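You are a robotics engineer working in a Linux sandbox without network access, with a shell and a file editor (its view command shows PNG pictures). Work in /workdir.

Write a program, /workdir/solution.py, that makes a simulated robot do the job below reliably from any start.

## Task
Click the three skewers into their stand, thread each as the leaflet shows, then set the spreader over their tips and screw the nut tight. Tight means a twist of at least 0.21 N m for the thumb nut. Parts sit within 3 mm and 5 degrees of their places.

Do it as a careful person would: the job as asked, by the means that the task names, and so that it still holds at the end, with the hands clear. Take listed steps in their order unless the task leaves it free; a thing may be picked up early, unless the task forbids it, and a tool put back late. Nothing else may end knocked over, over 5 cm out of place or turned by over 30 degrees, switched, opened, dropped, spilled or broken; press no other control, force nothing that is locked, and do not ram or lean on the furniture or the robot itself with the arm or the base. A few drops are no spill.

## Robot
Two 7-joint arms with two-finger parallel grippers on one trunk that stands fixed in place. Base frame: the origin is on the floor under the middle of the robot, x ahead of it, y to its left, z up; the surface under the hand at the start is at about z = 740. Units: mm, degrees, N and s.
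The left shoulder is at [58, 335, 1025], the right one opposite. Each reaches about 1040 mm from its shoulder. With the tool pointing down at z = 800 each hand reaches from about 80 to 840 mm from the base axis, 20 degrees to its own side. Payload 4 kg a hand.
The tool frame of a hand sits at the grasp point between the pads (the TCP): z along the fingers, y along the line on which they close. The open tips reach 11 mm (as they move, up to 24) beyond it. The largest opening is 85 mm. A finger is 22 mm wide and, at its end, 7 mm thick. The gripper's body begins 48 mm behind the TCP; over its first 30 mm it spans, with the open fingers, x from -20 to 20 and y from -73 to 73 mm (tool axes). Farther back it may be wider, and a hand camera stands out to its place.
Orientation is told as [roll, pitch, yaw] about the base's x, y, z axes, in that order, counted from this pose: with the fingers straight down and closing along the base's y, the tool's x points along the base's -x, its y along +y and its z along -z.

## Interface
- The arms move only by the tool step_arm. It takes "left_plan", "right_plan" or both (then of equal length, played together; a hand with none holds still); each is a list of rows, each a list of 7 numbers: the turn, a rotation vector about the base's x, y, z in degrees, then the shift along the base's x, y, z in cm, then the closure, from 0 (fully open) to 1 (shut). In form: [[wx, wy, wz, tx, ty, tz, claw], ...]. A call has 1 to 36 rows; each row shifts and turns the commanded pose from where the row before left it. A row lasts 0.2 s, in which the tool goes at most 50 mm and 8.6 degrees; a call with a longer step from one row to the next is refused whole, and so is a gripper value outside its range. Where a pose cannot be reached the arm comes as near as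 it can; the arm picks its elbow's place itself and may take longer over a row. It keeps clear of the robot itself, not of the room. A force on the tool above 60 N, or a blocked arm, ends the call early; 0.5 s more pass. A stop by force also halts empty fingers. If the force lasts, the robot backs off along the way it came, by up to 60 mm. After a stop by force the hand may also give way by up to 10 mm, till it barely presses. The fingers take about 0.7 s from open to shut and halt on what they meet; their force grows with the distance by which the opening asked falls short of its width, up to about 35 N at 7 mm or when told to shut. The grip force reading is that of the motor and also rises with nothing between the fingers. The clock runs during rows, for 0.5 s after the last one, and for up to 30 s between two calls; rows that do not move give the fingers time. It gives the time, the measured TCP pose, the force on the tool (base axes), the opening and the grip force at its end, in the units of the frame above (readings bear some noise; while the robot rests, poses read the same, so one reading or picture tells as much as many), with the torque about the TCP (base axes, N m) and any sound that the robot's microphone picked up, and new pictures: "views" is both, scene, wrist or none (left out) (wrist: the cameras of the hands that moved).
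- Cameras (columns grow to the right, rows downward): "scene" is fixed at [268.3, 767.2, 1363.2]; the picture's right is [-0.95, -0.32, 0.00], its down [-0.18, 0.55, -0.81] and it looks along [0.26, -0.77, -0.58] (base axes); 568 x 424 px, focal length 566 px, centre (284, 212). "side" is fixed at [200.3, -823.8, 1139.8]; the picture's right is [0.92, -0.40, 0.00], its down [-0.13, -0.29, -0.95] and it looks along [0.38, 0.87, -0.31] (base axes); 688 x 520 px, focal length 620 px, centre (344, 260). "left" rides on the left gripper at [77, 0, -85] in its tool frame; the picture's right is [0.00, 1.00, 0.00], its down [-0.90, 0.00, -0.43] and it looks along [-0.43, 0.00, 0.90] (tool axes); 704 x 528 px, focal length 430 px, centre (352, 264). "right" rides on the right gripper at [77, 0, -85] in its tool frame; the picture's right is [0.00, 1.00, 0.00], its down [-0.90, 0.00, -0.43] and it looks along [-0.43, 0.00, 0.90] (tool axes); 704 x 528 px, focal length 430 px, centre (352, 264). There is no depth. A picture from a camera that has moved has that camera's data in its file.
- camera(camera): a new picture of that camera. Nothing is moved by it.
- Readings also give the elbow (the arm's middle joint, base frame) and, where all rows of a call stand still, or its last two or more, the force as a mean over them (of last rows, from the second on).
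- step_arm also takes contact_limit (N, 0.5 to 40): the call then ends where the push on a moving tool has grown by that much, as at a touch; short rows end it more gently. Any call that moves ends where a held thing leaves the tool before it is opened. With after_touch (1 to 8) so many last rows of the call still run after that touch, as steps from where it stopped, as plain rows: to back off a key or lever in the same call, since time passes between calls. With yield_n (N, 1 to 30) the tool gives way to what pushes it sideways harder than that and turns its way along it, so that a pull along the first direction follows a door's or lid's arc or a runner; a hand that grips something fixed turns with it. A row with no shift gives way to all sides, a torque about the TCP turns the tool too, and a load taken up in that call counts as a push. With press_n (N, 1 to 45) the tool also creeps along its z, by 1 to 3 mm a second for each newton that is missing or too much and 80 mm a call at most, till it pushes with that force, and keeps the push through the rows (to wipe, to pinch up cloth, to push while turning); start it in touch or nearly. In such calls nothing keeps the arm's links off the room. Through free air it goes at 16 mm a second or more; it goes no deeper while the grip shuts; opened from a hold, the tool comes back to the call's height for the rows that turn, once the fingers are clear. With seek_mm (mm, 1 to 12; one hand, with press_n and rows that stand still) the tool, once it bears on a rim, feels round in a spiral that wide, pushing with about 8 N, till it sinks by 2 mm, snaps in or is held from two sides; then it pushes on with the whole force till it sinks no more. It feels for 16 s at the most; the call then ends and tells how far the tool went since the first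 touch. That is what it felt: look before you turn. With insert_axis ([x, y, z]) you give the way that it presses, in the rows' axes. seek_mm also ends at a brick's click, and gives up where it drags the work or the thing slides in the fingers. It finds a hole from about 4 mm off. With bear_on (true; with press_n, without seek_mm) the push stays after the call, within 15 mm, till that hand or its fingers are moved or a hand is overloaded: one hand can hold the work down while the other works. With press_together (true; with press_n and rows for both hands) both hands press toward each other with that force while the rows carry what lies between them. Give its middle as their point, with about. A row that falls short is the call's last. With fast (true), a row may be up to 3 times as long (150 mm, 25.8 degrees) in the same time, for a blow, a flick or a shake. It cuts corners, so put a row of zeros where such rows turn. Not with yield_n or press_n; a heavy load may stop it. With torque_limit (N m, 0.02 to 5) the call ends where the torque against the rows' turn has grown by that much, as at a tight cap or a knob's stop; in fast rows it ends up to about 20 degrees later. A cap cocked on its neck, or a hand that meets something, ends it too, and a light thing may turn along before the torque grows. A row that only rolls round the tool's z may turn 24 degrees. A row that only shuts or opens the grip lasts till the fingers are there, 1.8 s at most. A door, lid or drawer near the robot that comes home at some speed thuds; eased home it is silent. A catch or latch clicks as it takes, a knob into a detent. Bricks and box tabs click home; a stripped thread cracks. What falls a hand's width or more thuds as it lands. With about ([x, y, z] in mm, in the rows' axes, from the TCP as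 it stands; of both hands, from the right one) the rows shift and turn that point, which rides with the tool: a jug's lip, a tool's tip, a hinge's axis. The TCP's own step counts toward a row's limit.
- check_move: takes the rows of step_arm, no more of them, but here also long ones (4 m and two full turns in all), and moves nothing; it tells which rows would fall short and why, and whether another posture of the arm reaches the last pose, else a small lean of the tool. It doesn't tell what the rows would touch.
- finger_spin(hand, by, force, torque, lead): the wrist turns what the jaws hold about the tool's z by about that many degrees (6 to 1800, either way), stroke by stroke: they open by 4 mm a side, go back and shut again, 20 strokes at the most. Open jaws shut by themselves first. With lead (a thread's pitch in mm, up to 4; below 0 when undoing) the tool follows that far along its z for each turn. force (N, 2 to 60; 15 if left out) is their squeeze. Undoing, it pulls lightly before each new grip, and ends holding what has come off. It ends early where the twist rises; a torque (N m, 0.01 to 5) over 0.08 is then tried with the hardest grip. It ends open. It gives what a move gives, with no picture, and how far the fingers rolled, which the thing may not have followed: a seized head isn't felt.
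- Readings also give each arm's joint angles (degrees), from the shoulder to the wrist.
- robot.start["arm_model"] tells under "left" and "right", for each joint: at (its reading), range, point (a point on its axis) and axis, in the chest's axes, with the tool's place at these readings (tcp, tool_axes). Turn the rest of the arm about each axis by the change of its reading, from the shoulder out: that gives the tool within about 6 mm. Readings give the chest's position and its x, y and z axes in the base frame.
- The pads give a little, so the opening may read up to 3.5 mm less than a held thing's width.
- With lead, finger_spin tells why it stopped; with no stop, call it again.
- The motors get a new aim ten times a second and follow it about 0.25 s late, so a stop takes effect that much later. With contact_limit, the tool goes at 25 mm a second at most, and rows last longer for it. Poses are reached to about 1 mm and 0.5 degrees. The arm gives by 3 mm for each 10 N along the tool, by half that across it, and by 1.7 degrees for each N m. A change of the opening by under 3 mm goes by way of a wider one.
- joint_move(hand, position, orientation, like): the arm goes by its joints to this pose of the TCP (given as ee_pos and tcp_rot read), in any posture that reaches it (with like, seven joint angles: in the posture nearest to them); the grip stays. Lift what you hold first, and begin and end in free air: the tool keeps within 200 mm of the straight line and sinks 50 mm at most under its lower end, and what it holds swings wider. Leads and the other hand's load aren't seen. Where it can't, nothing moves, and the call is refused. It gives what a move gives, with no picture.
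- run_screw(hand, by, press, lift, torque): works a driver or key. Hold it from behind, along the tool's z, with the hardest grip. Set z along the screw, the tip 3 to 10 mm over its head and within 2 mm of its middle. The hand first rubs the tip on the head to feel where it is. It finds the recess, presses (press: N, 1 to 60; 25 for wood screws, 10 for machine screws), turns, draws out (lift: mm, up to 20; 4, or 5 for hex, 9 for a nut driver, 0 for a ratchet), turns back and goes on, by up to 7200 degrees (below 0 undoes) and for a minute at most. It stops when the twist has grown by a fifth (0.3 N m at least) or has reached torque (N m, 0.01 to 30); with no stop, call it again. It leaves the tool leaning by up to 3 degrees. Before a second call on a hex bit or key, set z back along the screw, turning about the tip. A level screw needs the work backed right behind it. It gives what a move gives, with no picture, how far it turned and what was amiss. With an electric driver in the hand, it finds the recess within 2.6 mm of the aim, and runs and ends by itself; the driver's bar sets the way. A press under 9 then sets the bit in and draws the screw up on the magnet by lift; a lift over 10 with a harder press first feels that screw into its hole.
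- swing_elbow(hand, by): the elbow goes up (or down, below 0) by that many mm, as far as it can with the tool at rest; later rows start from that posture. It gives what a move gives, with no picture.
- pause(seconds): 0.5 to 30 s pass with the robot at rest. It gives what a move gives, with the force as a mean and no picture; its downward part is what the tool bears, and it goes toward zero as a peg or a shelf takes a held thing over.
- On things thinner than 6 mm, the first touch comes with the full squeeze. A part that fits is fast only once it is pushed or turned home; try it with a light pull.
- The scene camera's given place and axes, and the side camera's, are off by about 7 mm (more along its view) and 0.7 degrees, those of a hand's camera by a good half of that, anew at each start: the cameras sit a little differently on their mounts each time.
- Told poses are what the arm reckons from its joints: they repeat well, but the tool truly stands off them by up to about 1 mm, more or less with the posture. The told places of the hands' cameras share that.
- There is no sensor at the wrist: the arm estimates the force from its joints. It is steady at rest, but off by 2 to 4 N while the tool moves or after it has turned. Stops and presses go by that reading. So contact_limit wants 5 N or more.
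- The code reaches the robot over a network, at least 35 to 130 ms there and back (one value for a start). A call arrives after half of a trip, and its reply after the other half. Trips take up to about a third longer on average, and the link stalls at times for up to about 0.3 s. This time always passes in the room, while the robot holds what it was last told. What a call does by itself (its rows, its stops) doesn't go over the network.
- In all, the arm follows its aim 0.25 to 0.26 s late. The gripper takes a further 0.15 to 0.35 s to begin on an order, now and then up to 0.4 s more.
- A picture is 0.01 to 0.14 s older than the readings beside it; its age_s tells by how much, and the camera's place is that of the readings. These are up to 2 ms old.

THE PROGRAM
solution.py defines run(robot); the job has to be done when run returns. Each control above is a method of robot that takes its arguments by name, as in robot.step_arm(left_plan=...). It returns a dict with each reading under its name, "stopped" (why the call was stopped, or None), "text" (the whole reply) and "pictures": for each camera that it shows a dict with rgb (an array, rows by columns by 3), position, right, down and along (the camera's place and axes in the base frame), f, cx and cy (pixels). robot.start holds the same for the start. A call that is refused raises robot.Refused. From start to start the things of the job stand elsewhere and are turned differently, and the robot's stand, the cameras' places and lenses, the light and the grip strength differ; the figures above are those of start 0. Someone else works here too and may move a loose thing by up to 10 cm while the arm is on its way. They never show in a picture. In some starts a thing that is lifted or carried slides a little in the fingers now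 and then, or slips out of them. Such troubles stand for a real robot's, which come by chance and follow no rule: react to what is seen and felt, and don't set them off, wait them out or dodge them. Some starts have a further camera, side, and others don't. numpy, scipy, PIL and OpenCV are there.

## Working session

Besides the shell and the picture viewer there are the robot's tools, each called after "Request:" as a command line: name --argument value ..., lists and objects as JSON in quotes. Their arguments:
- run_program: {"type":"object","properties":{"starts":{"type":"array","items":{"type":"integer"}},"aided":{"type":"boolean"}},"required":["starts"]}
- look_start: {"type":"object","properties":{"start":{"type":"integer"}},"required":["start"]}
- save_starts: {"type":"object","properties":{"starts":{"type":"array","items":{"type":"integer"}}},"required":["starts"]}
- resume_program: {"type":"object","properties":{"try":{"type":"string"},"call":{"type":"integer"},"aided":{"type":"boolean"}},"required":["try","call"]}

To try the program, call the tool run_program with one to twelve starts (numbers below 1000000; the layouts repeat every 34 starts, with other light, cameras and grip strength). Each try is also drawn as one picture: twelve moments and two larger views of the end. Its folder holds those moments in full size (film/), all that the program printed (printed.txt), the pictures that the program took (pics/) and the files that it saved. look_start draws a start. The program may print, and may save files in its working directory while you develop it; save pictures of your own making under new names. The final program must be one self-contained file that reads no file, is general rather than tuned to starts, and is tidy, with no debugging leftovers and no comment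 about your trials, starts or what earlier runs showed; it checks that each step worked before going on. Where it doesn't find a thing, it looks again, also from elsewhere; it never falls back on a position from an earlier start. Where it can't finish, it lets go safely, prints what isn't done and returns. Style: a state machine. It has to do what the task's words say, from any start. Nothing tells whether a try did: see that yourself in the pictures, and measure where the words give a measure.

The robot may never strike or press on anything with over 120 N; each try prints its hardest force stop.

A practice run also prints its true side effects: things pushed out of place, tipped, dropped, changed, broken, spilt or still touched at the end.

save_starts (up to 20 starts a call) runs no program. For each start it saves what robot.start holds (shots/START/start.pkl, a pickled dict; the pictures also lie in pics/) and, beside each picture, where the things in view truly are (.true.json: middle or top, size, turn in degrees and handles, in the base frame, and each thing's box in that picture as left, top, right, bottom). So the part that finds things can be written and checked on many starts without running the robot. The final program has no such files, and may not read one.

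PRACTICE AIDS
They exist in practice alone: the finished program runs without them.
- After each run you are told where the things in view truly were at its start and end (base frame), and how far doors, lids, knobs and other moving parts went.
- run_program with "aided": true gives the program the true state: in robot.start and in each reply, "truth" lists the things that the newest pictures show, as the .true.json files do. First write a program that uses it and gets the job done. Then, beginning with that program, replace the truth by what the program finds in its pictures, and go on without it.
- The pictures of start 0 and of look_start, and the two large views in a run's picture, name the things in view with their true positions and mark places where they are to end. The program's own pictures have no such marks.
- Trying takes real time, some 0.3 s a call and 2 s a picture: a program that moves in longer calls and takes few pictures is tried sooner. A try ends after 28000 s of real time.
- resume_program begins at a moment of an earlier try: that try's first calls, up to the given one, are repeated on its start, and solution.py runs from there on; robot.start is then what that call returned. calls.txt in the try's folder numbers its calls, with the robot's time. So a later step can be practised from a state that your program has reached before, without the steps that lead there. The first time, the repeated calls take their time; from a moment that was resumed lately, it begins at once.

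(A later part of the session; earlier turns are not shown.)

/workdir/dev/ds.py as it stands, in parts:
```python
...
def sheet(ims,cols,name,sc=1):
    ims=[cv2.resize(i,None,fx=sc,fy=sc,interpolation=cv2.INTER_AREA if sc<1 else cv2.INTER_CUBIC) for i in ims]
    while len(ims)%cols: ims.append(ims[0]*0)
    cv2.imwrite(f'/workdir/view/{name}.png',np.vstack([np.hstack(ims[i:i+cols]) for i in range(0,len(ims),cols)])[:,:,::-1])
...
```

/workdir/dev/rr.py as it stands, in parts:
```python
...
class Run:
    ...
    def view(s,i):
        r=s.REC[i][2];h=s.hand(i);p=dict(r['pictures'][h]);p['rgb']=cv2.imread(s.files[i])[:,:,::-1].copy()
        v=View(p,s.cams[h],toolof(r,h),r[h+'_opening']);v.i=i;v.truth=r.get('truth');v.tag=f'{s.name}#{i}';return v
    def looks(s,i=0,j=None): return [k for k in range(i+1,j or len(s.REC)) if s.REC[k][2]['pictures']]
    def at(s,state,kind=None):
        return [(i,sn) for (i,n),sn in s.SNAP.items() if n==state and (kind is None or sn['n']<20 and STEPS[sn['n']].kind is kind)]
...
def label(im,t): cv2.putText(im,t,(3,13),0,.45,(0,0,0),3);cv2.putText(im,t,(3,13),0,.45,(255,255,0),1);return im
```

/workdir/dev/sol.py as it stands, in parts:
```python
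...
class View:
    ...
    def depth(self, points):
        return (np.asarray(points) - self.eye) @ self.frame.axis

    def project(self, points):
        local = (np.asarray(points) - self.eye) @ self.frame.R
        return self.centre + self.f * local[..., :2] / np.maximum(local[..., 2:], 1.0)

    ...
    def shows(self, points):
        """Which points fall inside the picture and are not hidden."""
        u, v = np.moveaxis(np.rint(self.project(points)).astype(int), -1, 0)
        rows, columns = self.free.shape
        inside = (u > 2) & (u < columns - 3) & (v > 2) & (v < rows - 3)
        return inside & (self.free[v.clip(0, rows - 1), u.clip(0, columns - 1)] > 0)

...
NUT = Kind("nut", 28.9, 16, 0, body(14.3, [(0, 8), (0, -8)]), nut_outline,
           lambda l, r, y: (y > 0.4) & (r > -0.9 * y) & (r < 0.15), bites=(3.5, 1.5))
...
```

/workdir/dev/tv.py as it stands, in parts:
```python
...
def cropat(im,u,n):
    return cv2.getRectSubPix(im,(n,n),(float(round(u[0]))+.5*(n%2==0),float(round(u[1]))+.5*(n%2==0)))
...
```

Request:
run_program --starts '[239,240,252,256,260,266,268,271]' --aided true

```text
start 239: the program ran to its end; ended at 1318 s after 561 calls; force stops 0; side effects: none; picture: runs/012_start239/film.png
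truly, at the start (base frame, mm): skewer stand middle [631.0, 50.0, 817.0], turned -90.0 degrees; sausage round middle [613.0, 185.0, 756.0], turned -173.0 degrees; sausage round middle [589.0, 277.0, 755.0], turned 119.0 degrees; sausage round middle [467.0, 209.0, 750.0], turned 177.0 degrees; green pepper square middle [455.0, 75.0, 745.0], turned 99.0 degrees; green pepper square middle [487.0, 325.0, 745.0], turned -70.0 degrees; green pepper square middle [677.0, 184.0, 751.0], turned -81.0 degrees; curled shrimp middle [582.0, -219.0, 747.0], turned 29.0 degrees; curled shrimp middle [649.0, -235.0, 747.0], turned 66.0 degrees; curled shrimp middle [554.0, -98.0, 753.0], turned -92.0 degrees; red onion square middle [792.0, -269.0, 746.0], turned -35.0 degrees; red onion square middle [505.0, -277.0, 746.0], turned -107.0 degrees; red onion square middle [463.0, -145.0, 746.0], turned 166.0 degrees; cherry tomato middle [720.0, -209.0, 752.0], turned -177.0 degrees; cherry tomato middle [455.0, 4.0, 752.0], turned 143.0 degrees; cherry tomato middle [630.0, -70.0, 758.0], turned 51.0 degrees
truly, at the end (base frame, mm): skewer stand middle [656.0, 36.0, 817.0], turned -91.0 degrees; sausage round middle [630.0, 82.0, 778.0], turned 177.0 degrees; sausage round middle [629.0, -9.0, 778.0], turned 32.0 degrees; sausage round middle [707.0, 36.0, 778.0], turned 127.0 degrees; green pepper square middle [630.0, 81.0, 794.0], turned 29.0 degrees; green pepper square middle [630.0, -10.0, 794.0], turned -32.0 degrees; green pepper square middle [708.0, 35.0, 794.0], turned -92.0 degrees; curled shrimp middle [628.0, -9.0, 806.0], turned 143.0 degrees; curled shrimp middle [629.0, 85.0, 806.0], turned 24.0 degrees; curled shrimp middle [710.0, 36.0, 806.0], turned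 -86.0 degrees; red onion square middle [630.0, -8.0, 818.0], turned 61.0 degrees; red onion square middle [631.0, 81.0, 817.0], turned -60.0 degrees; red onion square middle [708.0, 35.0, 818.0], turned -92.0 degrees; cherry tomato middle [708.0, 35.0, 836.0], turned 151.0 degrees; cherry tomato middle [630.0, 81.0, 836.0], turned 142.0 degrees; cherry tomato middle [630.0, -9.0, 836.0], turned 37.0 degrees
Setback: the nut left the fingers.
Not done: nut (1)

start 240: the program ran to its end; ended at 1025 s after 398 calls; force stops 0; side effects: none; picture: runs/012_start240/film.png
truly, at the start (base frame, mm): skewer stand middle [591.0, 102.0, 817.0], turned -88.0 degrees; sausage round middle [501.0, 329.0, 755.0], turned -21.0 degrees; sausage round middle [581.0, 293.0, 756.0], turned 168.0 degrees; sausage round middle [460.0, 84.0, 750.0], turned 4.0 degrees; green pepper square middle [635.0, 261.0, 751.0], turned 74.0 degrees; green pepper square middle [341.0, 308.0, 745.0], turned 40.0 degrees; green pepper square middle [428.0, 348.0, 745.0], turned 100.0 degrees; curled shrimp middle [417.0, 31.0, 747.0], turned -2.0 degrees; curled shrimp middle [616.0, -31.0, 753.0], turned 61.0 degrees; curled shrimp middle [765.0, -202.0, 747.0], turned 114.0 degrees; red onion square middle [603.0, -102.0, 752.0], turned -75.0 degrees; red onion square middle [615.0, -191.0, 746.0], turned 145.0 degrees; red onion square middle [488.0, -163.0, 746.0], turned -77.0 degrees; cherry tomato middle [698.0, -84.0, 758.0], turned -94.0 degrees; cherry tomato middle [521.0, -37.0, 758.0], turned 175.0 degrees; cherry tomato middle [720.0, -31.0, 758.0], turned -162.0 degrees
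truly, at the end (base frame, mm): skewer stand middle [591.0, 102.0, 817.0], turned -88.0 degrees; sausage round middle [566.0, 56.0, 778.0], turned -18.0 degrees; sausage round middle [563.0, 146.0, 778.0], turned 66.0 degrees; sausage round middle [644.0, 105.0, 778.0], turned 5.0 degrees; green pepper square middle [642.0, 103.0, 794.0], turned 90.0 degrees; green pepper square middle [566.0, 56.0, 794.0], turned -29.0 degrees; green pepper square middle [564.0, 147.0, 794.0], turned 30.0 degrees; curled shrimp middle [644.0, 103.0, 806.0], turned -88.0 degrees; curled shrimp middle [563.0, 148.0, 806.0], turned 31.0 degrees; curled shrimp middle [564.0, 55.0, 806.0], turned 147.0 degrees; red onion square middle [643.0, 103.0, 818.0], turned 4.0 degrees; red onion square middle [566.0, 57.0, 817.0], turned -117.0 degrees; red onion square middle [564.0, 146.0, 818.0], turned -58.0 degrees; cherry tomato middle [566.0, 57.0, 836.0], turned -63.0 degrees; cherry tomato middle [642.0, 104.0, 836.0], turned -139.0 degrees; cherry tomato middle [563.0, 146.0, 836.0], turned -161.0 degrees
Setback: the shrimp did not go onto its skewer.
Setback: the shrimp did not go onto its skewer.
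The skewers are threaded, the spreader is on and the nut is tight.

start 252: the program ran to its end; ended at 1402 s after 565 calls; force stops 0; side effects: none; picture: runs/012_start252/film.png
truly, at the start (base frame, mm): skewer stand middle [581.0, 0.0, 817.0], turned -90.0 degrees; sausage round middle [503.0, 196.0, 756.0], turned -99.0 degrees; sausage round middle [503.0, 134.0, 756.0], turned -90.0 degrees; sausage round middle [603.0, 230.0, 755.0], turned 10.0 degrees; green pepper square middle [609.0, 130.0, 751.0], turned 64.0 degrees; green pepper square middle [338.0, 225.0, 745.0], turned -57.0 degrees; green pepper square middle [420.0, 174.0, 745.0], turned 69.0 degrees; curled shrimp middle [729.0, -127.0, 753.0], turned -128.0 degrees; curled shrimp middle [627.0, -143.0, 753.0], turned 148.0 degrees; curled shrimp middle [411.0, 44.0, 747.0], turned 152.0 degrees; red onion square middle [370.0, -86.0, 746.0], turned -69.0 degrees; red onion square middle [440.0, -140.0, 746.0], turned -71.0 degrees; red onion square middle [594.0, -204.0, 752.0], turned 104.0 degrees; cherry tomato middle [741.0, -188.0, 758.0], turned 167.0 degrees; cherry tomato middle [579.0, -282.0, 752.0], turned 91.0 degrees; cherry tomato middle [652.0, -280.0, 752.0], turned -10.0 degrees
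truly, at the end (base frame, mm): skewer stand middle [581.0, 0.0, 817.0], turned -90.0 degrees; sausage round middle [554.0, 45.0, 778.0], turned -93.0 degrees; sausage round middle [634.0, 0.0, 778.0], turned -67.0 degrees; sausage round middle [555.0, -46.0, 778.0], turned -66.0 degrees; green pepper square middle [632.0, 0.0, 794.0], turned 89.0 degrees; green pepper square middle [555.0, -46.0, 794.0], turned -120.0 degrees; green pepper square middle [554.0, 45.0, 794.0], turned 29.0 degrees; curled shrimp middle [556.0, -44.0, 805.0], turned 90.0 degrees; curled shrimp middle [555.0, 49.0, 806.0], turned 23.0 degrees; curled shrimp middle [634.0, 0.0, 806.0], turned -88.0 degrees; red onion square middle [555.0, 45.0, 817.0], turned -59.0 degrees; red onion square middle [632.0, 0.0, 818.0], turned -91.0 degrees; red onion square middle [605.0, -45.0, 754.0], turned -50.0 degrees; cherry tomato middle [746.0, -208.0, 758.0], turned 164.0 degrees; cherry tomato middle [579.0, -282.0, 752.0], turned 91.0 degrees; cherry tomato middle [652.0, -280.0, 752.0], turned -10.0 degrees
Setback: the shrimp left the fingers.
Setback: the fingers missed the shrimp.
Setback: the fingers missed the shrimp.
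Setback: the onion left the fingers.
Setback: the right arm was stopped: stopped in row 1 (right hand): the held thing left the tool; the commanded pose is now the measured one.
Not done: onion (1), tomato (3), spreader (1), nut (1)

start 256: the program ran to its end; ended at 1081 s after 403 calls; force stops 0; side effects: none; picture: runs/012_start256/film.png
truly, at the start (base frame, mm): skewer stand middle [581.0, 50.0, 817.0], turned -90.0 degrees; sausage round middle [418.0, 296.0, 750.0], turned 47.0 degrees; sausage round middle [341.0, -54.0, 750.0], turned -139.0 degrees; sausage round middle [420.0, 36.0, 750.0], turned 82.0 degrees; green pepper square middle [368.0, 156.0, 745.0], turned 155.0 degrees; green pepper square middle [627.0, 246.0, 751.0], turned -90.0 degrees; green pepper square middle [627.0, 184.0, 751.0], turned -81.0 degrees; curled shrimp middle [441.0, 107.0, 747.0], turned -145.0 degrees; curled shrimp middle [620.0, -280.0, 747.0], turned -128.0 degrees; curled shrimp middle [409.0, -64.0, 747.0], turned -109.0 degrees; red onion square middle [679.0, -209.0, 746.0], turned -45.0 degrees; red onion square middle [623.0, -72.0, 752.0], turned 125.0 degrees; red onion square middle [613.0, -205.0, 746.0], turned -44.0 degrees; cherry tomato middle [504.0, -210.0, 754.0], turned 40.0 degrees; cherry tomato middle [548.0, -75.0, 758.0], turned -2.0 degrees; cherry tomato middle [726.0, -267.0, 752.0], turned 103.0 degrees
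truly, at the end (base frame, mm): skewer stand middle [581.0, 50.0, 817.0], turned -90.0 degrees; sausage round middle [555.0, 5.0, 778.0], turned 67.0 degrees; sausage round middle [554.0, 96.0, 778.0], turned -111.0 degrees; sausage round middle [633.0, 50.0, 778.0], turned 77.0 degrees; green pepper square middle [555.0, 5.0, 794.0], turned 59.0 degrees; green pepper square middle [554.0, 96.0, 794.0], turned -151.0 degrees; green pepper square middle [633.0, 50.0, 794.0], turned -91.0 degrees; curled shrimp middle [635.0, 49.0, 806.0], turned -88.0 degrees; curled shrimp middle [557.0, 4.0, 806.0], turned -118.0 degrees; curled shrimp middle [555.0, 98.0, 806.0], turned 30.0 degrees; red onion square middle [556.0, 96.0, 818.0], turned 29.0 degrees; red onion square middle [633.0, 51.0, 818.0], turned -179.0 degrees; red onion square middle [556.0, 5.0, 818.0], turned -32.0 degrees; cherry tomato middle [554.0, 5.0, 836.0], turned 41.0 degrees; cherry tomato middle [555.0, 95.0, 836.0], turned 26.0 degrees; cherry tomato middle [633.0, 50.0, 836.0], turned 86.0 degrees
Setback: the fingers missed the sausage.
Setback: the fingers missed the shrimp.
Setback: the right arm fell short.
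The skewers are threaded, the spreader is on and the nut is tight.

start 260: the program ran to its end; ended at 2593 s after 495 calls; force stops 0; side effects: none; picture: runs/012_start260/film.png
truly, at the start (base frame, mm): skewer stand middle [631.0, 50.0, 817.0], turned -90.0 degrees; sausage round middle [736.0, 179.0, 756.0], turned -162.0 degrees; sausage round middle [408.0, 261.0, 750.0], turned 156.0 degrees; sausage round middle [544.0, 204.0, 756.0], turned 21.0 degrees; green pepper square middle [612.0, 214.0, 751.0], turned -10.0 degrees; green pepper square middle [729.0, 234.0, 751.0], turned 2.0 degrees; green pepper square middle [793.0, -82.0, 751.0], turned 175.0 degrees; curled shrimp middle [544.0, -151.0, 753.0], turned 173.0 degrees; curled shrimp middle [595.0, -232.0, 747.0], turned 47.0 degrees; curled shrimp middle [403.0, -64.0, 747.0], turned -136.0 degrees; red onion square middle [615.0, -146.0, 752.0], turned -99.0 degrees; red onion square middle [717.0, -67.0, 752.0], turned 67.0 degrees; red onion square middle [538.0, -63.0, 752.0], turned -3.0 degrees; cherry tomato middle [466.0, -230.0, 752.0], turned -149.0 degrees; cherry tomato middle [676.0, -252.0, 752.0], turned -154.0 degrees; cherry tomato middle [749.0, -268.0, 752.0], turned -34.0 degrees
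truly, at the end (base frame, mm): skewer stand middle [631.0, 50.0, 817.0], turned -93.0 degrees; sausage round middle [682.0, 47.0, 778.0], turned -128.0 degrees; sausage round middle [602.0, 6.0, 778.0], turned 105.0 degrees; sausage round middle [606.0, 96.0, 778.0], turned 8.0 degrees; green pepper square middle [607.0, 98.0, 794.0], turned -62.0 degrees; green pepper square middle [683.0, 47.0, 794.0], turned -3.0 degrees; green pepper square middle [602.0, 5.0, 794.0], turned -121.0 degrees; curled shrimp middle [599.0, 5.0, 806.0], turned 138.0 degrees; curled shrimp middle [606.0, 101.0, 806.0], turned 32.0 degrees; curled shrimp middle [687.0, 46.0, 806.0], turned -90.0 degrees; red onion square middle [603.0, 6.0, 817.0], turned -32.0 degrees; red onion square middle [607.0, 97.0, 817.0], turned 26.0 degrees; red onion square middle [683.0, 48.0, 817.0], turned 87.0 degrees; cherry tomato middle [603.0, 7.0, 836.0], turned -150.0 degrees; cherry tomato middle [608.0, 96.0, 836.0], turned -111.0 degrees; cherry tomato middle [682.0, 47.0, 836.0], turned -50.0 degrees
Setback: the skewer did not click in.
Setback: the nut does not get tight.
Setback: the nut does not get tight.
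Setback: the nut does not get tight.
Not done: nut (1)

start 266: the program ran to its end; ended at 1127 s after 508 calls; force stops 0; side effects: none; picture: runs/012_start266/film.png
truly, at the start (base frame, mm): skewer stand middle [545.0, 2.0, 817.0], turned -1.0 degrees; sausage round middle [402.0, 2.0, 750.0], turned 173.0 degrees; sausage round middle [626.0, 150.0, 756.0], turned -53.0 degrees; sausage round middle [531.0, 212.0, 756.0], turned -61.0 degrees; green pepper square middle [417.0, -59.0, 745.0], turned -133.0 degrees; green pepper square middle [337.0, 244.0, 745.0], turned 149.0 degrees; green pepper square middle [408.0, 134.0, 745.0], turned 69.0 degrees; curled shrimp middle [495.0, -267.0, 747.0], turned -92.0 degrees; curled shrimp middle [562.0, -190.0, 753.0], turned 112.0 degrees; curled shrimp middle [417.0, -145.0, 747.0], turned 157.0 degrees; red onion square middle [567.0, -132.0, 752.0], turned -55.0 degrees; red onion square middle [505.0, -165.0, 752.0], turned -10.0 degrees; red onion square middle [564.0, -311.0, 746.0], turned -138.0 degrees; cherry tomato middle [524.0, 150.0, 758.0], turned 21.0 degrees; cherry tomato middle [731.0, -310.0, 752.0], turned -36.0 degrees; cherry tomato middle [647.0, -286.0, 752.0], turned 75.0 degrees
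truly, at the end (base frame, mm): skewer stand middle [545.0, 2.0, 817.0], turned -1.0 degrees; sausage round middle [499.0, -23.0, 778.0], turned -134.0 degrees; sausage round middle [589.0, -24.0, 778.0], turned -55.0 degrees; sausage round middle [546.0, 55.0, 778.0], turned -62.0 degrees; green pepper square middle [589.0, -25.0, 794.0], turned -122.0 degrees; green pepper square middle [500.0, -24.0, 794.0], turned -151.0 degrees; green pepper square middle [547.0, 55.0, 794.0], turned -1.0 degrees; curled shrimp middle [590.0, -25.0, 806.0], turned -119.0 degrees; curled shrimp middle [498.0, -23.0, 806.0], turned 113.0 degrees; curled shrimp middle [545.0, 56.0, 806.0], turned 2.0 degrees; red onion square middle [590.0, -25.0, 818.0], turned -123.0 degrees; red onion square middle [546.0, 54.0, 818.0], turned 90.0 degrees; red onion square middle [500.0, -23.0, 818.0], turned -150.0 degrees; cherry tomato middle [500.0, -22.0, 836.0], turned 71.0 degrees; cherry tomato middle [546.0, 54.0, 836.0], turned 39.0 degrees; cherry tomato middle [589.0, -24.0, 836.0], turned 44.0 degrees
Not done: spreader (1), nut (1)

start 268: the program ran to its end; ended at 1082 s after 395 calls; force stops 0; side effects: none; picture: runs/012_start268/film.png
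truly, at the start (base frame, mm): skewer stand middle [631.0, 0.0, 817.0], turned -90.0 degrees; sausage round middle [521.0, 217.0, 755.0], turned -23.0 degrees; sausage round middle [507.0, 152.0, 750.0], turned -62.0 degrees; sausage round middle [587.0, 221.0, 756.0], turned -150.0 degrees; green pepper square middle [551.0, -120.0, 751.0], turned -63.0 degrees; green pepper square middle [677.0, 196.0, 751.0], turned -90.0 degrees; green pepper square middle [677.0, 134.0, 751.0], turned -81.0 degrees; curled shrimp middle [392.0, -81.0, 747.0], turned 79.0 degrees; curled shrimp middle [442.0, 28.0, 747.0], turned -100.0 degrees; curled shrimp middle [593.0, -177.0, 753.0], turned 168.0 degrees; red onion square middle [567.0, -297.0, 746.0], turned -127.0 degrees; red onion square middle [794.0, -185.0, 752.0], turned 161.0 degrees; red onion square middle [718.0, -201.0, 752.0], turned 86.0 degrees; cherry tomato middle [502.0, 22.0, 752.0], turned 84.0 degrees; cherry tomato middle [814.0, -275.0, 752.0], turned 70.0 degrees; cherry tomato middle [534.0, -220.0, 758.0], turned 36.0 degrees
truly, at the end (base frame, mm): skewer stand middle [631.0, 0.0, 817.0], turned -90.0 degrees; sausage round middle [605.0, 46.0, 778.0], turned -76.0 degrees; sausage round middle [682.0, -1.0, 778.0], turned -90.0 degrees; sausage round middle [605.0, -44.0, 778.0], turned 179.0 degrees; green pepper square middle [604.0, -45.0, 794.0], turned 59.0 degrees; green pepper square middle [604.0, 46.0, 794.0], turned -152.0 degrees; green pepper square middle [682.0, 0.0, 794.0], turned -91.0 degrees; curled shrimp middle [680.0, 0.0, 806.0], turned 117.0 degrees; curled shrimp middle [605.0, 47.0, 806.0], turned 35.0 degrees; curled shrimp middle [604.0, -46.0, 806.0], turned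 147.0 degrees; red onion square middle [606.0, 44.0, 818.0], turned 27.0 degrees; red onion square middle [605.0, -44.0, 818.0], turned -119.0 degrees; red onion square middle [683.0, 0.0, 818.0], turned 89.0 degrees; cherry tomato middle [683.0, 1.0, 836.0], turned 10.0 degrees; cherry tomato middle [605.0, 45.0, 836.0], turned 70.0 degrees; cherry tomato middle [605.0, -45.0, 836.0], turned 36.0 degrees
Setback: the shrimp left the fingers.
Setback: the shrimp left the fingers.
The skewers are threaded, the spreader is on and the nut is tight.

start 271: the program ran to its end; ended at 962 s after 353 calls; force stops 0; side effects: none; picture: runs/012_start271/film.png
truly, at the start (base frame, mm): skewer stand middle [581.0, 0.0, 817.0], turned -90.0 degrees; sausage round middle [635.0, 175.0, 756.0], turned 46.0 degrees; sausage round middle [421.0, -32.0, 750.0], turned 110.0 degrees; sausage round middle [396.0, 72.0, 750.0], turned -36.0 degrees; green pepper square middle [572.0, 190.0, 751.0], turned -89.0 degrees; green pepper square middle [431.0, 234.0, 745.0], turned -3.0 degrees; green pepper square middle [313.0, 55.0, 745.0], turned 39.0 degrees; curled shrimp middle [617.0, -134.0, 753.0], turned 69.0 degrees; curled shrimp middle [509.0, -294.0, 747.0], turned -96.0 degrees; curled shrimp middle [420.0, -102.0, 747.0], turned -167.0 degrees; red onion square middle [422.0, -217.0, 746.0], turned -25.0 degrees; red onion square middle [813.0, -298.0, 746.0], turned 160.0 degrees; red onion square middle [529.0, 117.0, 752.0], turned -77.0 degrees; cherry tomato middle [504.0, -186.0, 758.0], turned -9.0 degrees; cherry tomato middle [674.0, -246.0, 754.0], turned -2.0 degrees; cherry tomato middle [671.0, -298.0, 752.0], turned 173.0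 degrees
truly, at the end (base frame, mm): skewer stand middle [581.0, 0.0, 817.0], turned -90.0 degrees; sausage round middle [554.0, 45.0, 778.0], turned 44.0 degrees; sausage round middle [632.0, 0.0, 778.0], turned 109.0 degrees; sausage round middle [555.0, -44.0, 778.0], turned -146.0 degrees; green pepper square middle [633.0, -1.0, 794.0], turned -91.0 degrees; green pepper square middle [555.0, 45.0, 794.0], turned -60.0 degrees; green pepper square middle [555.0, -45.0, 794.0], turned 60.0 degrees; curled shrimp middle [556.0, 48.0, 806.0], turned 26.0 degrees; curled shrimp middle [635.0, 0.0, 806.0], turned -88.0 degrees; curled shrimp middle [553.0, -46.0, 806.0], turned 143.0 degrees; red onion square middle [633.0, -1.0, 818.0], turned -93.0 degrees; red onion square middle [554.0, -45.0, 818.0], turned -118.0 degrees; red onion square middle [555.0, 45.0, 818.0], turned -60.0 degrees; cherry tomato middle [556.0, -45.0, 836.0], turned -10.0 degrees; cherry tomato middle [633.0, 0.0, 836.0], turned 92.0 degrees; cherry tomato middle [555.0, 44.0, 836.0], turned -142.0 degrees
The skewers are threaded, the spreader is on and the nut is tight.
```

```bash
cd /workdir; sed -n '/== choose \[19/,$p' runs/012_start239/log.txt | cut -c1-260 | grep -v views=wrist | head -70
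```

```text
== choose [19 nut] cpu 91
== approach [19 nut] cpu 97
  grasp right cost 6.29 [716.5 -89.6 775.2] yaw -165.0 lean 10.5 to 14 open 54.9 thing [718.  -89.2 753.9] yaw 0.5 lean 0.5 hold z 21.2
   #353 805.5 r n16 [732.5, -147.1, 934.3] F [-0.6, -0.5, -1.0] op 85.1 j [12 52 -8 46  7 71 -3] 
== close_in [19 nut] cpu 98
   #355 810.0 r n6 [716.0, -90.2, 823.2] F [-2.1, 0.8, -0.2] op 60.5 j [ 17  57  -8  55   9  56 -10] 
  measure: from nut [716.2 -87.6 753.9] yaw 0.3 lean 0.4 s0.94 TRUE  -> [716.4 -88.1 754. ] yaw 0.2 lean 0.0 | fits ([716.4 -88.1 754. ] yaw 0.2 lean 0.0 s0.89)
== take [19 nut] cpu 103
  grasp right cost 6.12 [715.  -88.5 775.2] yaw -165.0 lean 10.0 to 15 open 54.9 thing [716.4 -88.1 754. ] yaw 0.2 lean 0.0 hold z 21.2
   #357 817.9 r n1 [714.4, -88.5, 805.1] F [-1.7, 1.3, -0.8] op 55.2 j [ 17  59  -7  56   9  54 -11] 
   #358 819.7 r n6 contact_limit=8 [715.3, -89.1, 775.1] F [-0.2, -0.9, 1.0] op 55.2 j [ 17  61  -7  57   9  51 -11] 
   #359 821.6 r n1 [715.0, -88.5, 775.2] F [0.6, -0.9, 0.4] op 28.3 j [ 17  61  -7  57   9  51 -11] 
   #360 822.9 r n3 [714.3, -88.4, 811.6] F [0.4, -1.5, -0.1] op 28.3 j [ 17  58  -7  56   9  55 -10] 
== carry [19 nut] cpu 103
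== set_down [19 nut] cpu 103
   #361 826.9 r n15 [445.2, -7.8, 829.4] F [0.4, -0.4, 0.6] op 28.3 j [ 42  36  -2 100  14  36 -54] 
   #362 829.9 r n12 contact_limit=8 [445.1, -8.2, 768.7] F [0.2, -0.7, -0.6] op 28.3 j [ 44  42   0 103  15  27 -56] 
   #363 831.1 r n1 [445.2, -8.1, 768.7] F [0.4, -0.8, 0.4] op 38.9 j [ 44  42   0 103  15  27 -56] 
   #364 832.8 r n5 [444.8, -8.2, 935.3] F [-0.2, -1.0, -0.4] op 38.9 j [ 41  27  -3  93  11  52 -50] 
== choose [19 nut] cpu 103
== approach [19 nut] cpu 107
  grasp left cost 1.97 [446.5  -8.2 767.8] yaw 105.0 lean 0.2 open 54.9 thing [446.5  -8.3 747.5] yaw -14.6 lean 0.2 hold z 20.3
   #365 840.0 r n12 [479.9, -430.8, 1009.8] F [0.6, -1.5, 0.4] op 38.9 j [-9 18  5 91 -1 70 15] 
   #366 843.8 l n12 [504.5, 8.7, 935.1] F [-2.7, -2.4, -1.7] op 85.1 j [ 23  39 -22  73  14  69  28] 
== close_in [19 nut] cpu 108
   #368 847.8 l n6 [446.8, -8.3, 815.6] F [-2.3, -0.8, -0.4] op 60.5 j [ 28  44 -21  89  19  49  18] 
  measure: from nut [446.5  -7.4 747.8] yaw 0.6 lean 0.2 s0.90 TRUE  -> [446.5  -7.8 748. ] yaw 1.9 lean 0.0 | fits ([446.5  -7.8 748. ] yaw 1.9 lean 0.0 s0.98)
== take [19 nut] cpu 110
  grasp left cost 1.78 [446.5  -7.8 768.3] yaw 105.0 lean 0.0 open 54.9 thing [446.5  -7.8 748. ] yaw 1.9 lean 0.0 hold z 20.3
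   #370 852.8 l n1 [446.3, -7.9, 798.4] F [-2.2, -0.5, -0.8] op 55.2 j [ 28  45 -20  90  20  47  17] 
   #371 854.6 l n6 contact_limit=8 [446.0, -8.1, 768.0] F [-0.7, -0.2, -0.1] op 55.2 j [ 29  48 -19  91  21  43  16] 
   #372 856.6 l n1 [445.9, -8.1, 768.1] F [-0.6, -0.1, 0.3] op 29.2 j [ 29  48 -19  91  21  43  16] 
   #373 857.8 l n3 [446.5, -8.4, 804.2] F [-0.7, -0.5, -0.5] op 22.1 j [ 28  45 -20  90  19  48  17] 
== carry [19 nut] cpu 110
   #374 858.9 l n10 [447.2, -9.2, 822.4] F [-0.5, -0.2, 0.6] op 0.0 j [ 28  43 -21  89  19  50  18] {'stopped': 'stopped in row 2 (left hand): the held thing left the tool; '}
!! SETBACK the nut left the fingers
== recover [19 nut] cpu 110
   #375 860.7 l n6 [446.1, -7.2, 931.4] F [-0.1, 0.4, -0.8] op 0.0 j [ 26  35 -24  81  15  65  21] 
== inspect [19 nut] cpu 110
   #376 863.9 l n12 [478.6, 431.9, 1006.3] F [1.1, 0.4, 0.2] op 0.0 j [-14  19   0  90   0  70  13] 
   #377 867.4 r n14 [644.0, -111.5, 1034.5] F [0.2, -1.5, 2.4] op 85.1 j [  19   41   16   50  -25   86 -102] 
  find_seated: from [656.6  35.8 891. ] yaw 4.4 lean 0.0 TRUE  -> None | fits ([656.5  37.9 740.2] yaw -0.2 lean 0.0 s0.69) ([657.   39.8 740.2] yaw -0.2 lean 0.0 s0.68) ([656.4  40.  891.3] yaw 0.0 lean 0.1 s0.14)
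   #379 870.0 r n2 [669.5, -112.5, 1034.9] F [0.9, -1.3, 1.9] op 85.1 j [ 16  49  13  34 -25  95 -95] 
  find_seated: from [656.6  35.8 891. ] yaw 4.4 lean 0.0 TRUE  -> None | fits ([655.9  38.6 740.1] yaw -0.3 lean 0.0 s0.66) ([656.   40.2 740.1] yaw -0.3 lean 0.0 s0.60) ([656.   40.2 891.1] yaw -0.4 lean 0.1 s0.12)
== search [19 nut] cpu 111
   #381 875.0 r n13 [479.9, -429.4, 1009.8] F [-0.1, -1.1, 1.3] op 85.1 j [-10  18   4  90  -1  70  15] 
   #382 877.2 l n8 [303.8, 191.4, 1067.6] F [2.3, 1.5, 0.2] op 85.1 j [ -1 -21 -31 120   1  56 -30] 
   #384 880.1 l n5 [477.0, 189.8, 1069.9] F [1.9, 1.1, 0.4] op 85.1 j [ -5   4 -33 103  17  51 -36] 
   #386 883.0 l n5 [646.1, 189.5, 1070.5] F [1.8, 1.0, 0.0] op 85.1 j [  0  26 -29  76  26  58 -32] 
   #388 886.7 l n8 [479.3, 430.5, 1009.9] F [1.4, -0.9, 0.1] op 85.1 j [-36  22 -32  89  11  71   2] 
   #389 888.9 l n0 position=[480.0, 430.0, 1010.0] orientation=[0, 0, 180] like=[-13, 19, 0, 90, 0, 71, 13] [480.3, 430.0, 1010.1] F [0.1, 0.4, -0.9] op 85.1 j [-13  18   0  90   0  70  13] 
   #390 891.3 r n8 [305.9, -230.3, 1070.1] F [-1.1, -1.3, 0.5] op 85.1 j [  2 -24 -21 123   1  56 -24] 
   #392 894.4 r n5 [476.4, -229.4, 1071.1] F [0.0, -1.0, -0.5] op 85.1 j [ -1   1 -21 106  11  49 -25] 
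   #394 897.3 r n5 [646.6, -228.7, 1070.2] F [-0.5, -0.3, 0.3] op 85.1 j [  0  23 -18  78  16  55 -22] 
   #396 901.0 r n8 [479.1, -429.8, 1009.4] F [-0.6, -0.5, 0.2] op 85.1 j [-25  19 -16  90   5  71   8] 
  track_stand: from [656.6  35.8 740. ] yaw 4.4 lean 0.0 TRUE skewer stand[656.0, 36.0, 817.0]y-91.0t0 -> True | fits ([654.4  36.2 739.6] yaw -0.2 lean 0.0 s0.61) ([654.6  34.5 739.6] yaw -0.2 lean 0.0 s0.52)
  stand [654.6  34.5 740. ] yaw -0.2 lean 0.0 nut[471 -13 747]0.79 block[776  45 753]0.91 LEADS
== choose [19 nut] cpu 120
== search [19 nut] cpu 120
   #397 913.6 l n12 [345.9, 31.5, 1070.7] F [2.7, 1.6, 0.3] op 85.1 j [ 32   6 -32 101  29  64 -75] 
   #399 917.5 l n5 [526.6, 30.3, 1069.2] F [2.1, 1.0, 0.4] op 85.1 j [ 24  22 -25  82  31  62 -58] 
   #401 920.4 l n5 [686.2, 30.7, 1070.1] F [1.1, -0.1, 0.2] op 85.1 j [ 21  41 -24  50  32  72 -42] 
   #403 924.7 l n12 [479.3, 429.9, 1010.6] F [2.2, 0.0, 0.4] op 85.1 j [-35  21 -30  89  10  71   3] 
   #404 926.9 l n0 position=[480.0, 430.0, 1010.0] orientation=[0, 0, 180] like=[-13, 19, 0, 90, 0, 71, 13] [479.9, 429.7, 1010.3] F [0.6, 0.1, -0.5] op 85.1 j [-13  18   0  90   0  70  13] 
   #405 930.5 r n11 [345.5, -71.4, 1070.2] F [-1.2, 0.4, 0.0] op 85.1 j [ 11   1 -48 106  25  61 -69] 
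   #407 934.4 r n5 [526.5, -70.4, 1070.3] F [-0.7, -0.7, 0.0] op 85.1 j [  8  21 -42  86  36  63 -59] 
   #409 937.3 r n5 [686.0, -69.1, 1069.7] F [-0.3, -1.3, -0.3] op 85.1 j [ 11  40 -38  55  41  72 -44] 
   #411 941.6 r n12 [479.5, -429.8, 1009.7] F [0.8, 0.6, -0.4] op 85.1 j [-47  26 -49  89  19  73  -4] 
   #412 944.6 r n0 position=[480.0, -430.0, 1010.0] orientation=[0, 0, 180] like=[-13, 19, 0, 90, 0, 71, 13] [479.7, -429.8, 1010.0] F [0.0, -1.3, -0.1] op 85.1 j [-13  18   0  90   0  70  13] 
  track_stand: from [654.6  34.5 740. ] yaw -0.2 lean 0.0 TRUE skewer stand[656.0, 36.0, 817.0]y-91.0t0 -> True | fits ([654.7  35.7 739.6] yaw -0.1 lean 0.0 s0.65) ([654.9  35.7 739.3] yaw -0.2 lean 0.0 s0.61)
```

View /workdir/runs/012_start239/film.png

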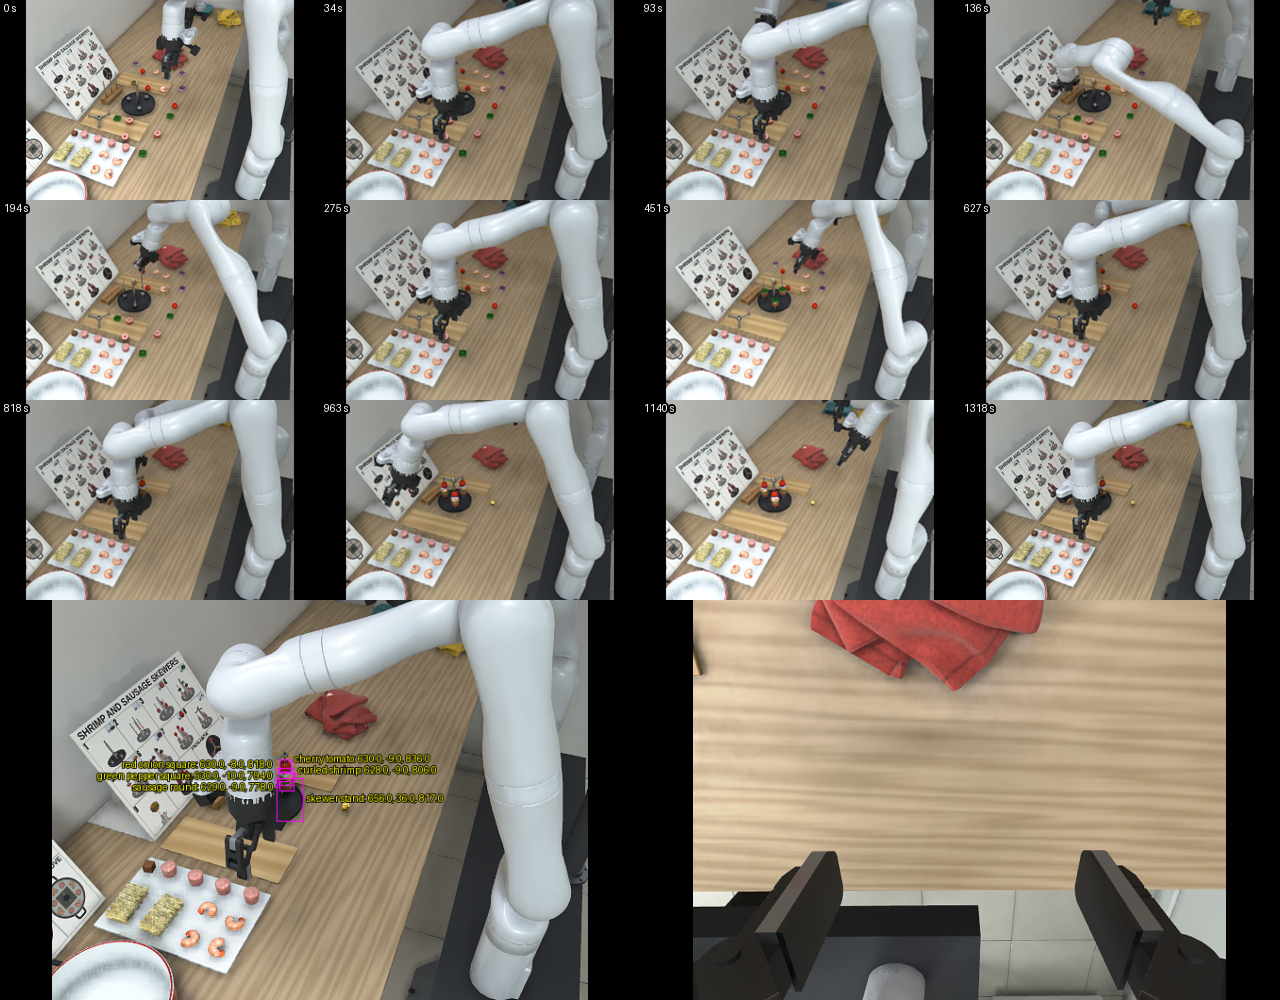

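```bash
cd /workdir/dev; cat > t42.py <<'E'
from rr import *
r=Run(239);ims=[]
for i,sn in r.at('choose',NUT)[2:6]: print(i,[(k,np.int32(p[1]),np.round(p[0][:,2],2),round(u,2)) for k,p,u in sn['loose']])
P=np.array([471,-13,748.])
for i in [r.looks(368)[0]]+r.looks(380)[:18]:
    v=r.view(i);p=P if i>380 else np.array([446.5,-7.8,748])
    if v.shows(p): ims.append(label(cv2.resize(cropat(v.rgb,v.project(p),int(50*v.f/v.depth(p))),(200,200),interpolation=cv2.INTER_CUBIC),v.tag))
sheet(ims[:12],6,'a')
E
python t42.py; cd ..; sed -n '/== choose \[18/,$p' runs/012_start260/log.txt | cut -c1-330 | grep -v views=wrist | head -64
```

```text
396 [('nut', array([471, -13, 747], dtype=int32), array([0.92, 0.38, 0.12]), np.float64(0.79))]
412 [('nut', array([464,  -9, 748], dtype=int32), array([0.95, 0.3 , 0.03]), np.float64(0.89))]
426 [('nut', array([464,  -9, 748], dtype=int32), array([0.95, 0.3 , 0.03]), np.float64(0.89)), ('sausage', array([651, 550, 750], dtype=int32), array([0.18, 0.92, 0.34]), np.float64(0.65))]
441 [('sausage', array([651, 550, 750], dtype=int32), array([0.18, 0.92, 0.34]), np.float64(0.65)), ('nut', array([471, -13, 747], dtype=int32), array([0.91, 0.4 , 0.1 ]), np.float64(0.81))]
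== choose [18 spreader] cpu 94
== approach [18 spreader] cpu 95
  grasp left cost 0.27 [430.6  72.2 770.7] yaw 94.6 lean 9.5 to -87 open 50 thing [430.6  70.9 747.6] yaw 109.6 lean 0.6 hold z 23.1
   #347 815.2 r n13 [479.1, -429.5, 1009.2] F [0.7, -0.5, 0.5] op 85.2 j [-24  19 -15  90   5  71   8] 
   #348 819.0 l n12 [370.6, 68.2, 935.0] F [1.6, -1.5, 1.8] op 85.2 j [  0  23 -46 108  13  48  34] 
== close_in [18 spreader] cpu 95
   #350 823.1 l n7 [429.8, 71.7, 818.0] F [1.6, 0.5, 2.8] op 60.1 j [  5  39 -35 108  25  34  31] 
  measure: from spreader [431.3  71.2 747.6] yaw 109.6 lean 0.5 s0.98 TRUE  -> [431.6  70.5 747.5] yaw 109.6 lean 0.0 | fits ([431.6  70.5 747.5] yaw 109.6 lean 0.0 s0.97)
== take [18 spreader] cpu 95
  grasp left cost 0.09 [431.5  71.9 770.6] yaw 94.6 lean 10.0 to -85 open 50 thing [431.6  70.5 747.5] yaw 109.6 lean 0.0 hold z 23.1
   #352 826.0 l n1 [431.9, 72.2, 800.2] F [1.4, 0.0, 1.5] op 50.1 j [  6  41 -33 109  26  30  31] 
   #353 827.8 l n6 contact_limit=8 [431.5, 71.8, 770.5] F [0.0, 0.5, 1.5] op 50.1 j [  8  44 -30 110  28  26  29] 
   #354 829.2 l n1 [431.5, 71.9, 770.6] F [0.0, 0.6, 1.0] op 24.1 j [  8  44 -30 110  28  26  29] 
   #355 830.6 l n3 [431.5, 71.8, 806.8] F [-1.0, 0.3, -1.5] op 24.1 j [  6  40 -33 109  25  31  31] 
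== carry [18 spreader] cpu 95
   #356 833.3 l n10 [629.7, 50.9, 939.7] F [-0.6, 1.8, 0.3] op 24.1 j [  7  49 -35  59  20  70  38] 
== align [18 spreader] cpu 95
  placing cost 0.02 [630.3  51.2 898.6] yaw 105.1 lean 10.0 to -75
  measure_held: from spreader [630.3  49.7 917.7] yaw 120.3 lean 0.2 TRUE  -> [630.3  49.8 917.7] yaw 120.0 lean 0.2 | fits ([630.3  49.8 917.7] yaw 120.0 lean 0.2 s0.94) ([630.3  49.8 917.9] yaw 120.0 lean 0.3 s0.95)
  track_stand: from [630.7  49.8 740. ] yaw 0.1 lean 0.0 TRUE skewer stand[631.0, 50.0, 817.0]y-90.0t0 -> True | fits ([630.   51.1 739.7] yaw 0.5 lean 0.0 s0.81) ([630.   51.1 739.7] yaw 0.1 lean 0.0 s0.93)
   #358 835.6 l n1 [630.5, 52.2, 940.3] F [0.3, 0.9, 0.0] op 24.1 j [  6  49 -35  59  20  70  38] 
== set_spreader [18 spreader] cpu 96
  placing cost 0.02 [629.6  52.4 898.6] yaw 105.4 lean 10.0 to -75
   #359 838.3 l n10 contact_limit=8 [630.1, 52.1, 898.3] F [-1.7, -0.1, 6.2] op 24.1 j [  6  51 -35  63  21  64  38] 
   #360 839.9 l n1 [630.1, 52.1, 898.3] F [0.3, -0.8, 1.2] op 34.5 j [  6  51 -34  63  21  65  38] 
== check [18 spreader] cpu 96
   #361 840.9 l n2 [629.8, 52.2, 934.8] F [-0.3, -1.2, -0.6] op 34.5 j [  6  49 -35  59  20  69  38] 
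== inspect [18 spreader] cpu 96
   #362 844.1 l n11 [480.5, 429.6, 1010.3] F [-0.1, -1.7, -1.1] op 85.2 j [-26  19 -17  90   6  71   7] 
   #363 847.7 r n14 [616.9, -95.8, 1017.5] F [0.4, -0.4, 0.0] op 85.2 j [  15   38    0   59  -14   77 -108] 
  find_seated: from [630.   51.1 875.5] yaw 0.1 lean 0.0 TRUE  -> [ -0.1  -0.6 136. ] yaw 0.0 lean 0.1 | fits ([630.6  51.6 739.7] yaw 1.1 lean 0.0 s0.58) ([630.6  51.7 739.7] yaw 0.1 lean 0.0 s0.49) ([630.5  51.1 876. ] yaw 0.1 lean 0.1 s0.87)
== choose [19 nut] cpu 96
== approach [19 nut] cpu 99
  grasp left cost 2.32 [607.4 -77.1 774.2] yaw -150.0 lean 0.4 open 54.9 thing [607.3 -77.  753.9] yaw -2.1 lean 0.4 hold z 20.3
   #365 855.7 r n14 [479.7, -431.5, 1010.5] F [0.0, -0.8, 0.4] op 85.2 j [-23  19 -13  89   4  71   9] 
   #366 859.0 l n13 [577.9, -25.7, 934.2] F [0.7, 0.6, -0.7] op 85.2 j [ 30  50 -11  49   9  81 -69] 
== choose [19 nut] cpu 100
== search [19 nut] cpu 100
   #368 865.1 l n14 [480.5, 429.4, 1009.1] F [0.5, 0.0, -1.1] op 85.2 j [-26  20 -18  90   6  70   7] 
   #369 868.1 l n8 [307.2, 190.5, 1070.8] F [0.3, -0.7, -1.0] op 85.2 j [-17 -25 -38 120  -8  57 -18] 
   #371 871.8 l n5 [475.0, 189.8, 1070.3] F [-0.2, -0.5, -1.9] op 85.2 j [-26   6 -57 103  22  52 -40] 
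   #373 875.6 l n5 [646.9, 189.3, 1069.0] F [0.0, -1.0, -2.0] op 85.2 j [-11  31 -48  76  38  62 -40] 
   #375 879.2 l n8 [479.9, 430.9, 1011.3] F [0.4, -2.7, -1.5] op 85.2 j [-49  27 -54  89  23  75  -7] 
   #376 882.5 l n0 position=[480.0, 430.0, 1010.0] orientation=[0, 0, 180] like=[-13, 19, 0, 90, 0, 71, 13] [480.1, 430.2, 1010.3] F [0.4, -1.6, -1.8] op 85.2 j [-13  18   0  90   0  71  13] 
   #377 884.7 r n8 [305.9, -231.5, 1071.1] F [1.0, -0.6, 0.9] op 85.2 j [-17 -28 -28 122  -9  57  -8] 
   #379 887.8 r n5 [476.0, -229.6, 1070.9] F [-0.8, 0.6, 0.2] op 85.2 j [-24   2 -44 106  12  49 -26] 
   #381 891.4 r n5 [645.5, -230.7, 1071.2] F [0.1, 0.5, 0.3] op 85.2 j [-13  27 -40  78  30  58 -31] 
   #383 895.7 r n8 [478.7, -429.7, 1009.9] F [-0.8, 0.3, 0.2] op 85.2 j [-43  24 -43  89  17  72  -2] 
   #384 898.5 r n0 position=[480.0, -430.0, 1010.0] orientation=[0, 0, 180] like=[-13, 19, 0, 90, 0, 71, 13] [479.9, -430.0, 1009.8] F [1.0, -0.5, -0.3] op 85.2 j [-13  18   0  90   0  70  13] 
  track_stand: from [630.   51.1 740. ] yaw 0.1 lean 0.0 TRUE skewer stand[631.0, 50.0, 817.0]y-90.0t0 -> True | fits ([629.   50.  739.7] yaw 0.1 lean 0.0 s0.68) ([628.5  49.2 739.7] yaw 0.1 lean 0.0 s0.63)
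  stand [628.5  49.2 740. ] yaw 0.1 lean 0.0 nut[606 -77 753]0.95 block[780  38 753]0.94 LEADS
== choose [19 nut] cpu 109
== approach [19 nut] cpu 112
  grasp left cost 2.20 [606.  -77.2 774.2] yaw -150.0 lean 0.1 open 54.9 thing [606.  -77.2 753.9] yaw -2.1 lean 0.1 hold z 20.3
   #385 913.4 l n13 [576.9, -24.7, 933.2] F [0.6, -1.0, -0.4] op 85.2 j [ 35  49   2  51  -1  80 -63] 
== choose [19 nut] cpu 113
== search [19 nut] cpu 113
   #387 918.8 l n14 [479.8, 430.7, 1010.5] F [1.3, -2.1, -1.2] op 85.2 j [-13  18   0  90   0  70  14] 
   #388 922.6 l n12 [345.8, 31.5, 1069.9] F [-0.5, -2.3, -1.4] op 85.2 j [ 33   6 -32 101  29  64 -75] 
   #390 926.2 l n5 [527.4, 29.9, 1071.0] F [-0.7, -0.2, -1.4] op 85.2 j [ 23  22 -27  81  31  63 -57] 
   #392 929.1 l n5 [686.4, 29.6, 1069.4] F [-1.1, -1.2, -1.8] op 85.2 j [ 21  41 -23  49  32  72 -42] 
   #394 934.1 l n12 [480.3, 430.0, 1010.8] F [0.5, -1.2, -0.6] op 85.2 j [-34  21 -29  89  10  72   3] 
   #395 937.1 l n0 position=[480.0, 430.0, 1010.0] orientation=[0, 0, 180] like=[-13, 19, 0, 90, 0, 71, 13] [480.1, 430.4, 1009.9] F [1.4, -1.5, -1.1] op 85.2 j [-13  18   0  90   0  70  13] 
   #396 939.9 r n11 [345.3, -69.3, 1070.8] F [1.1, 0.1, -0.1] op 85.2 j [ 25   1 -35 106  26  62 -70] 
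```

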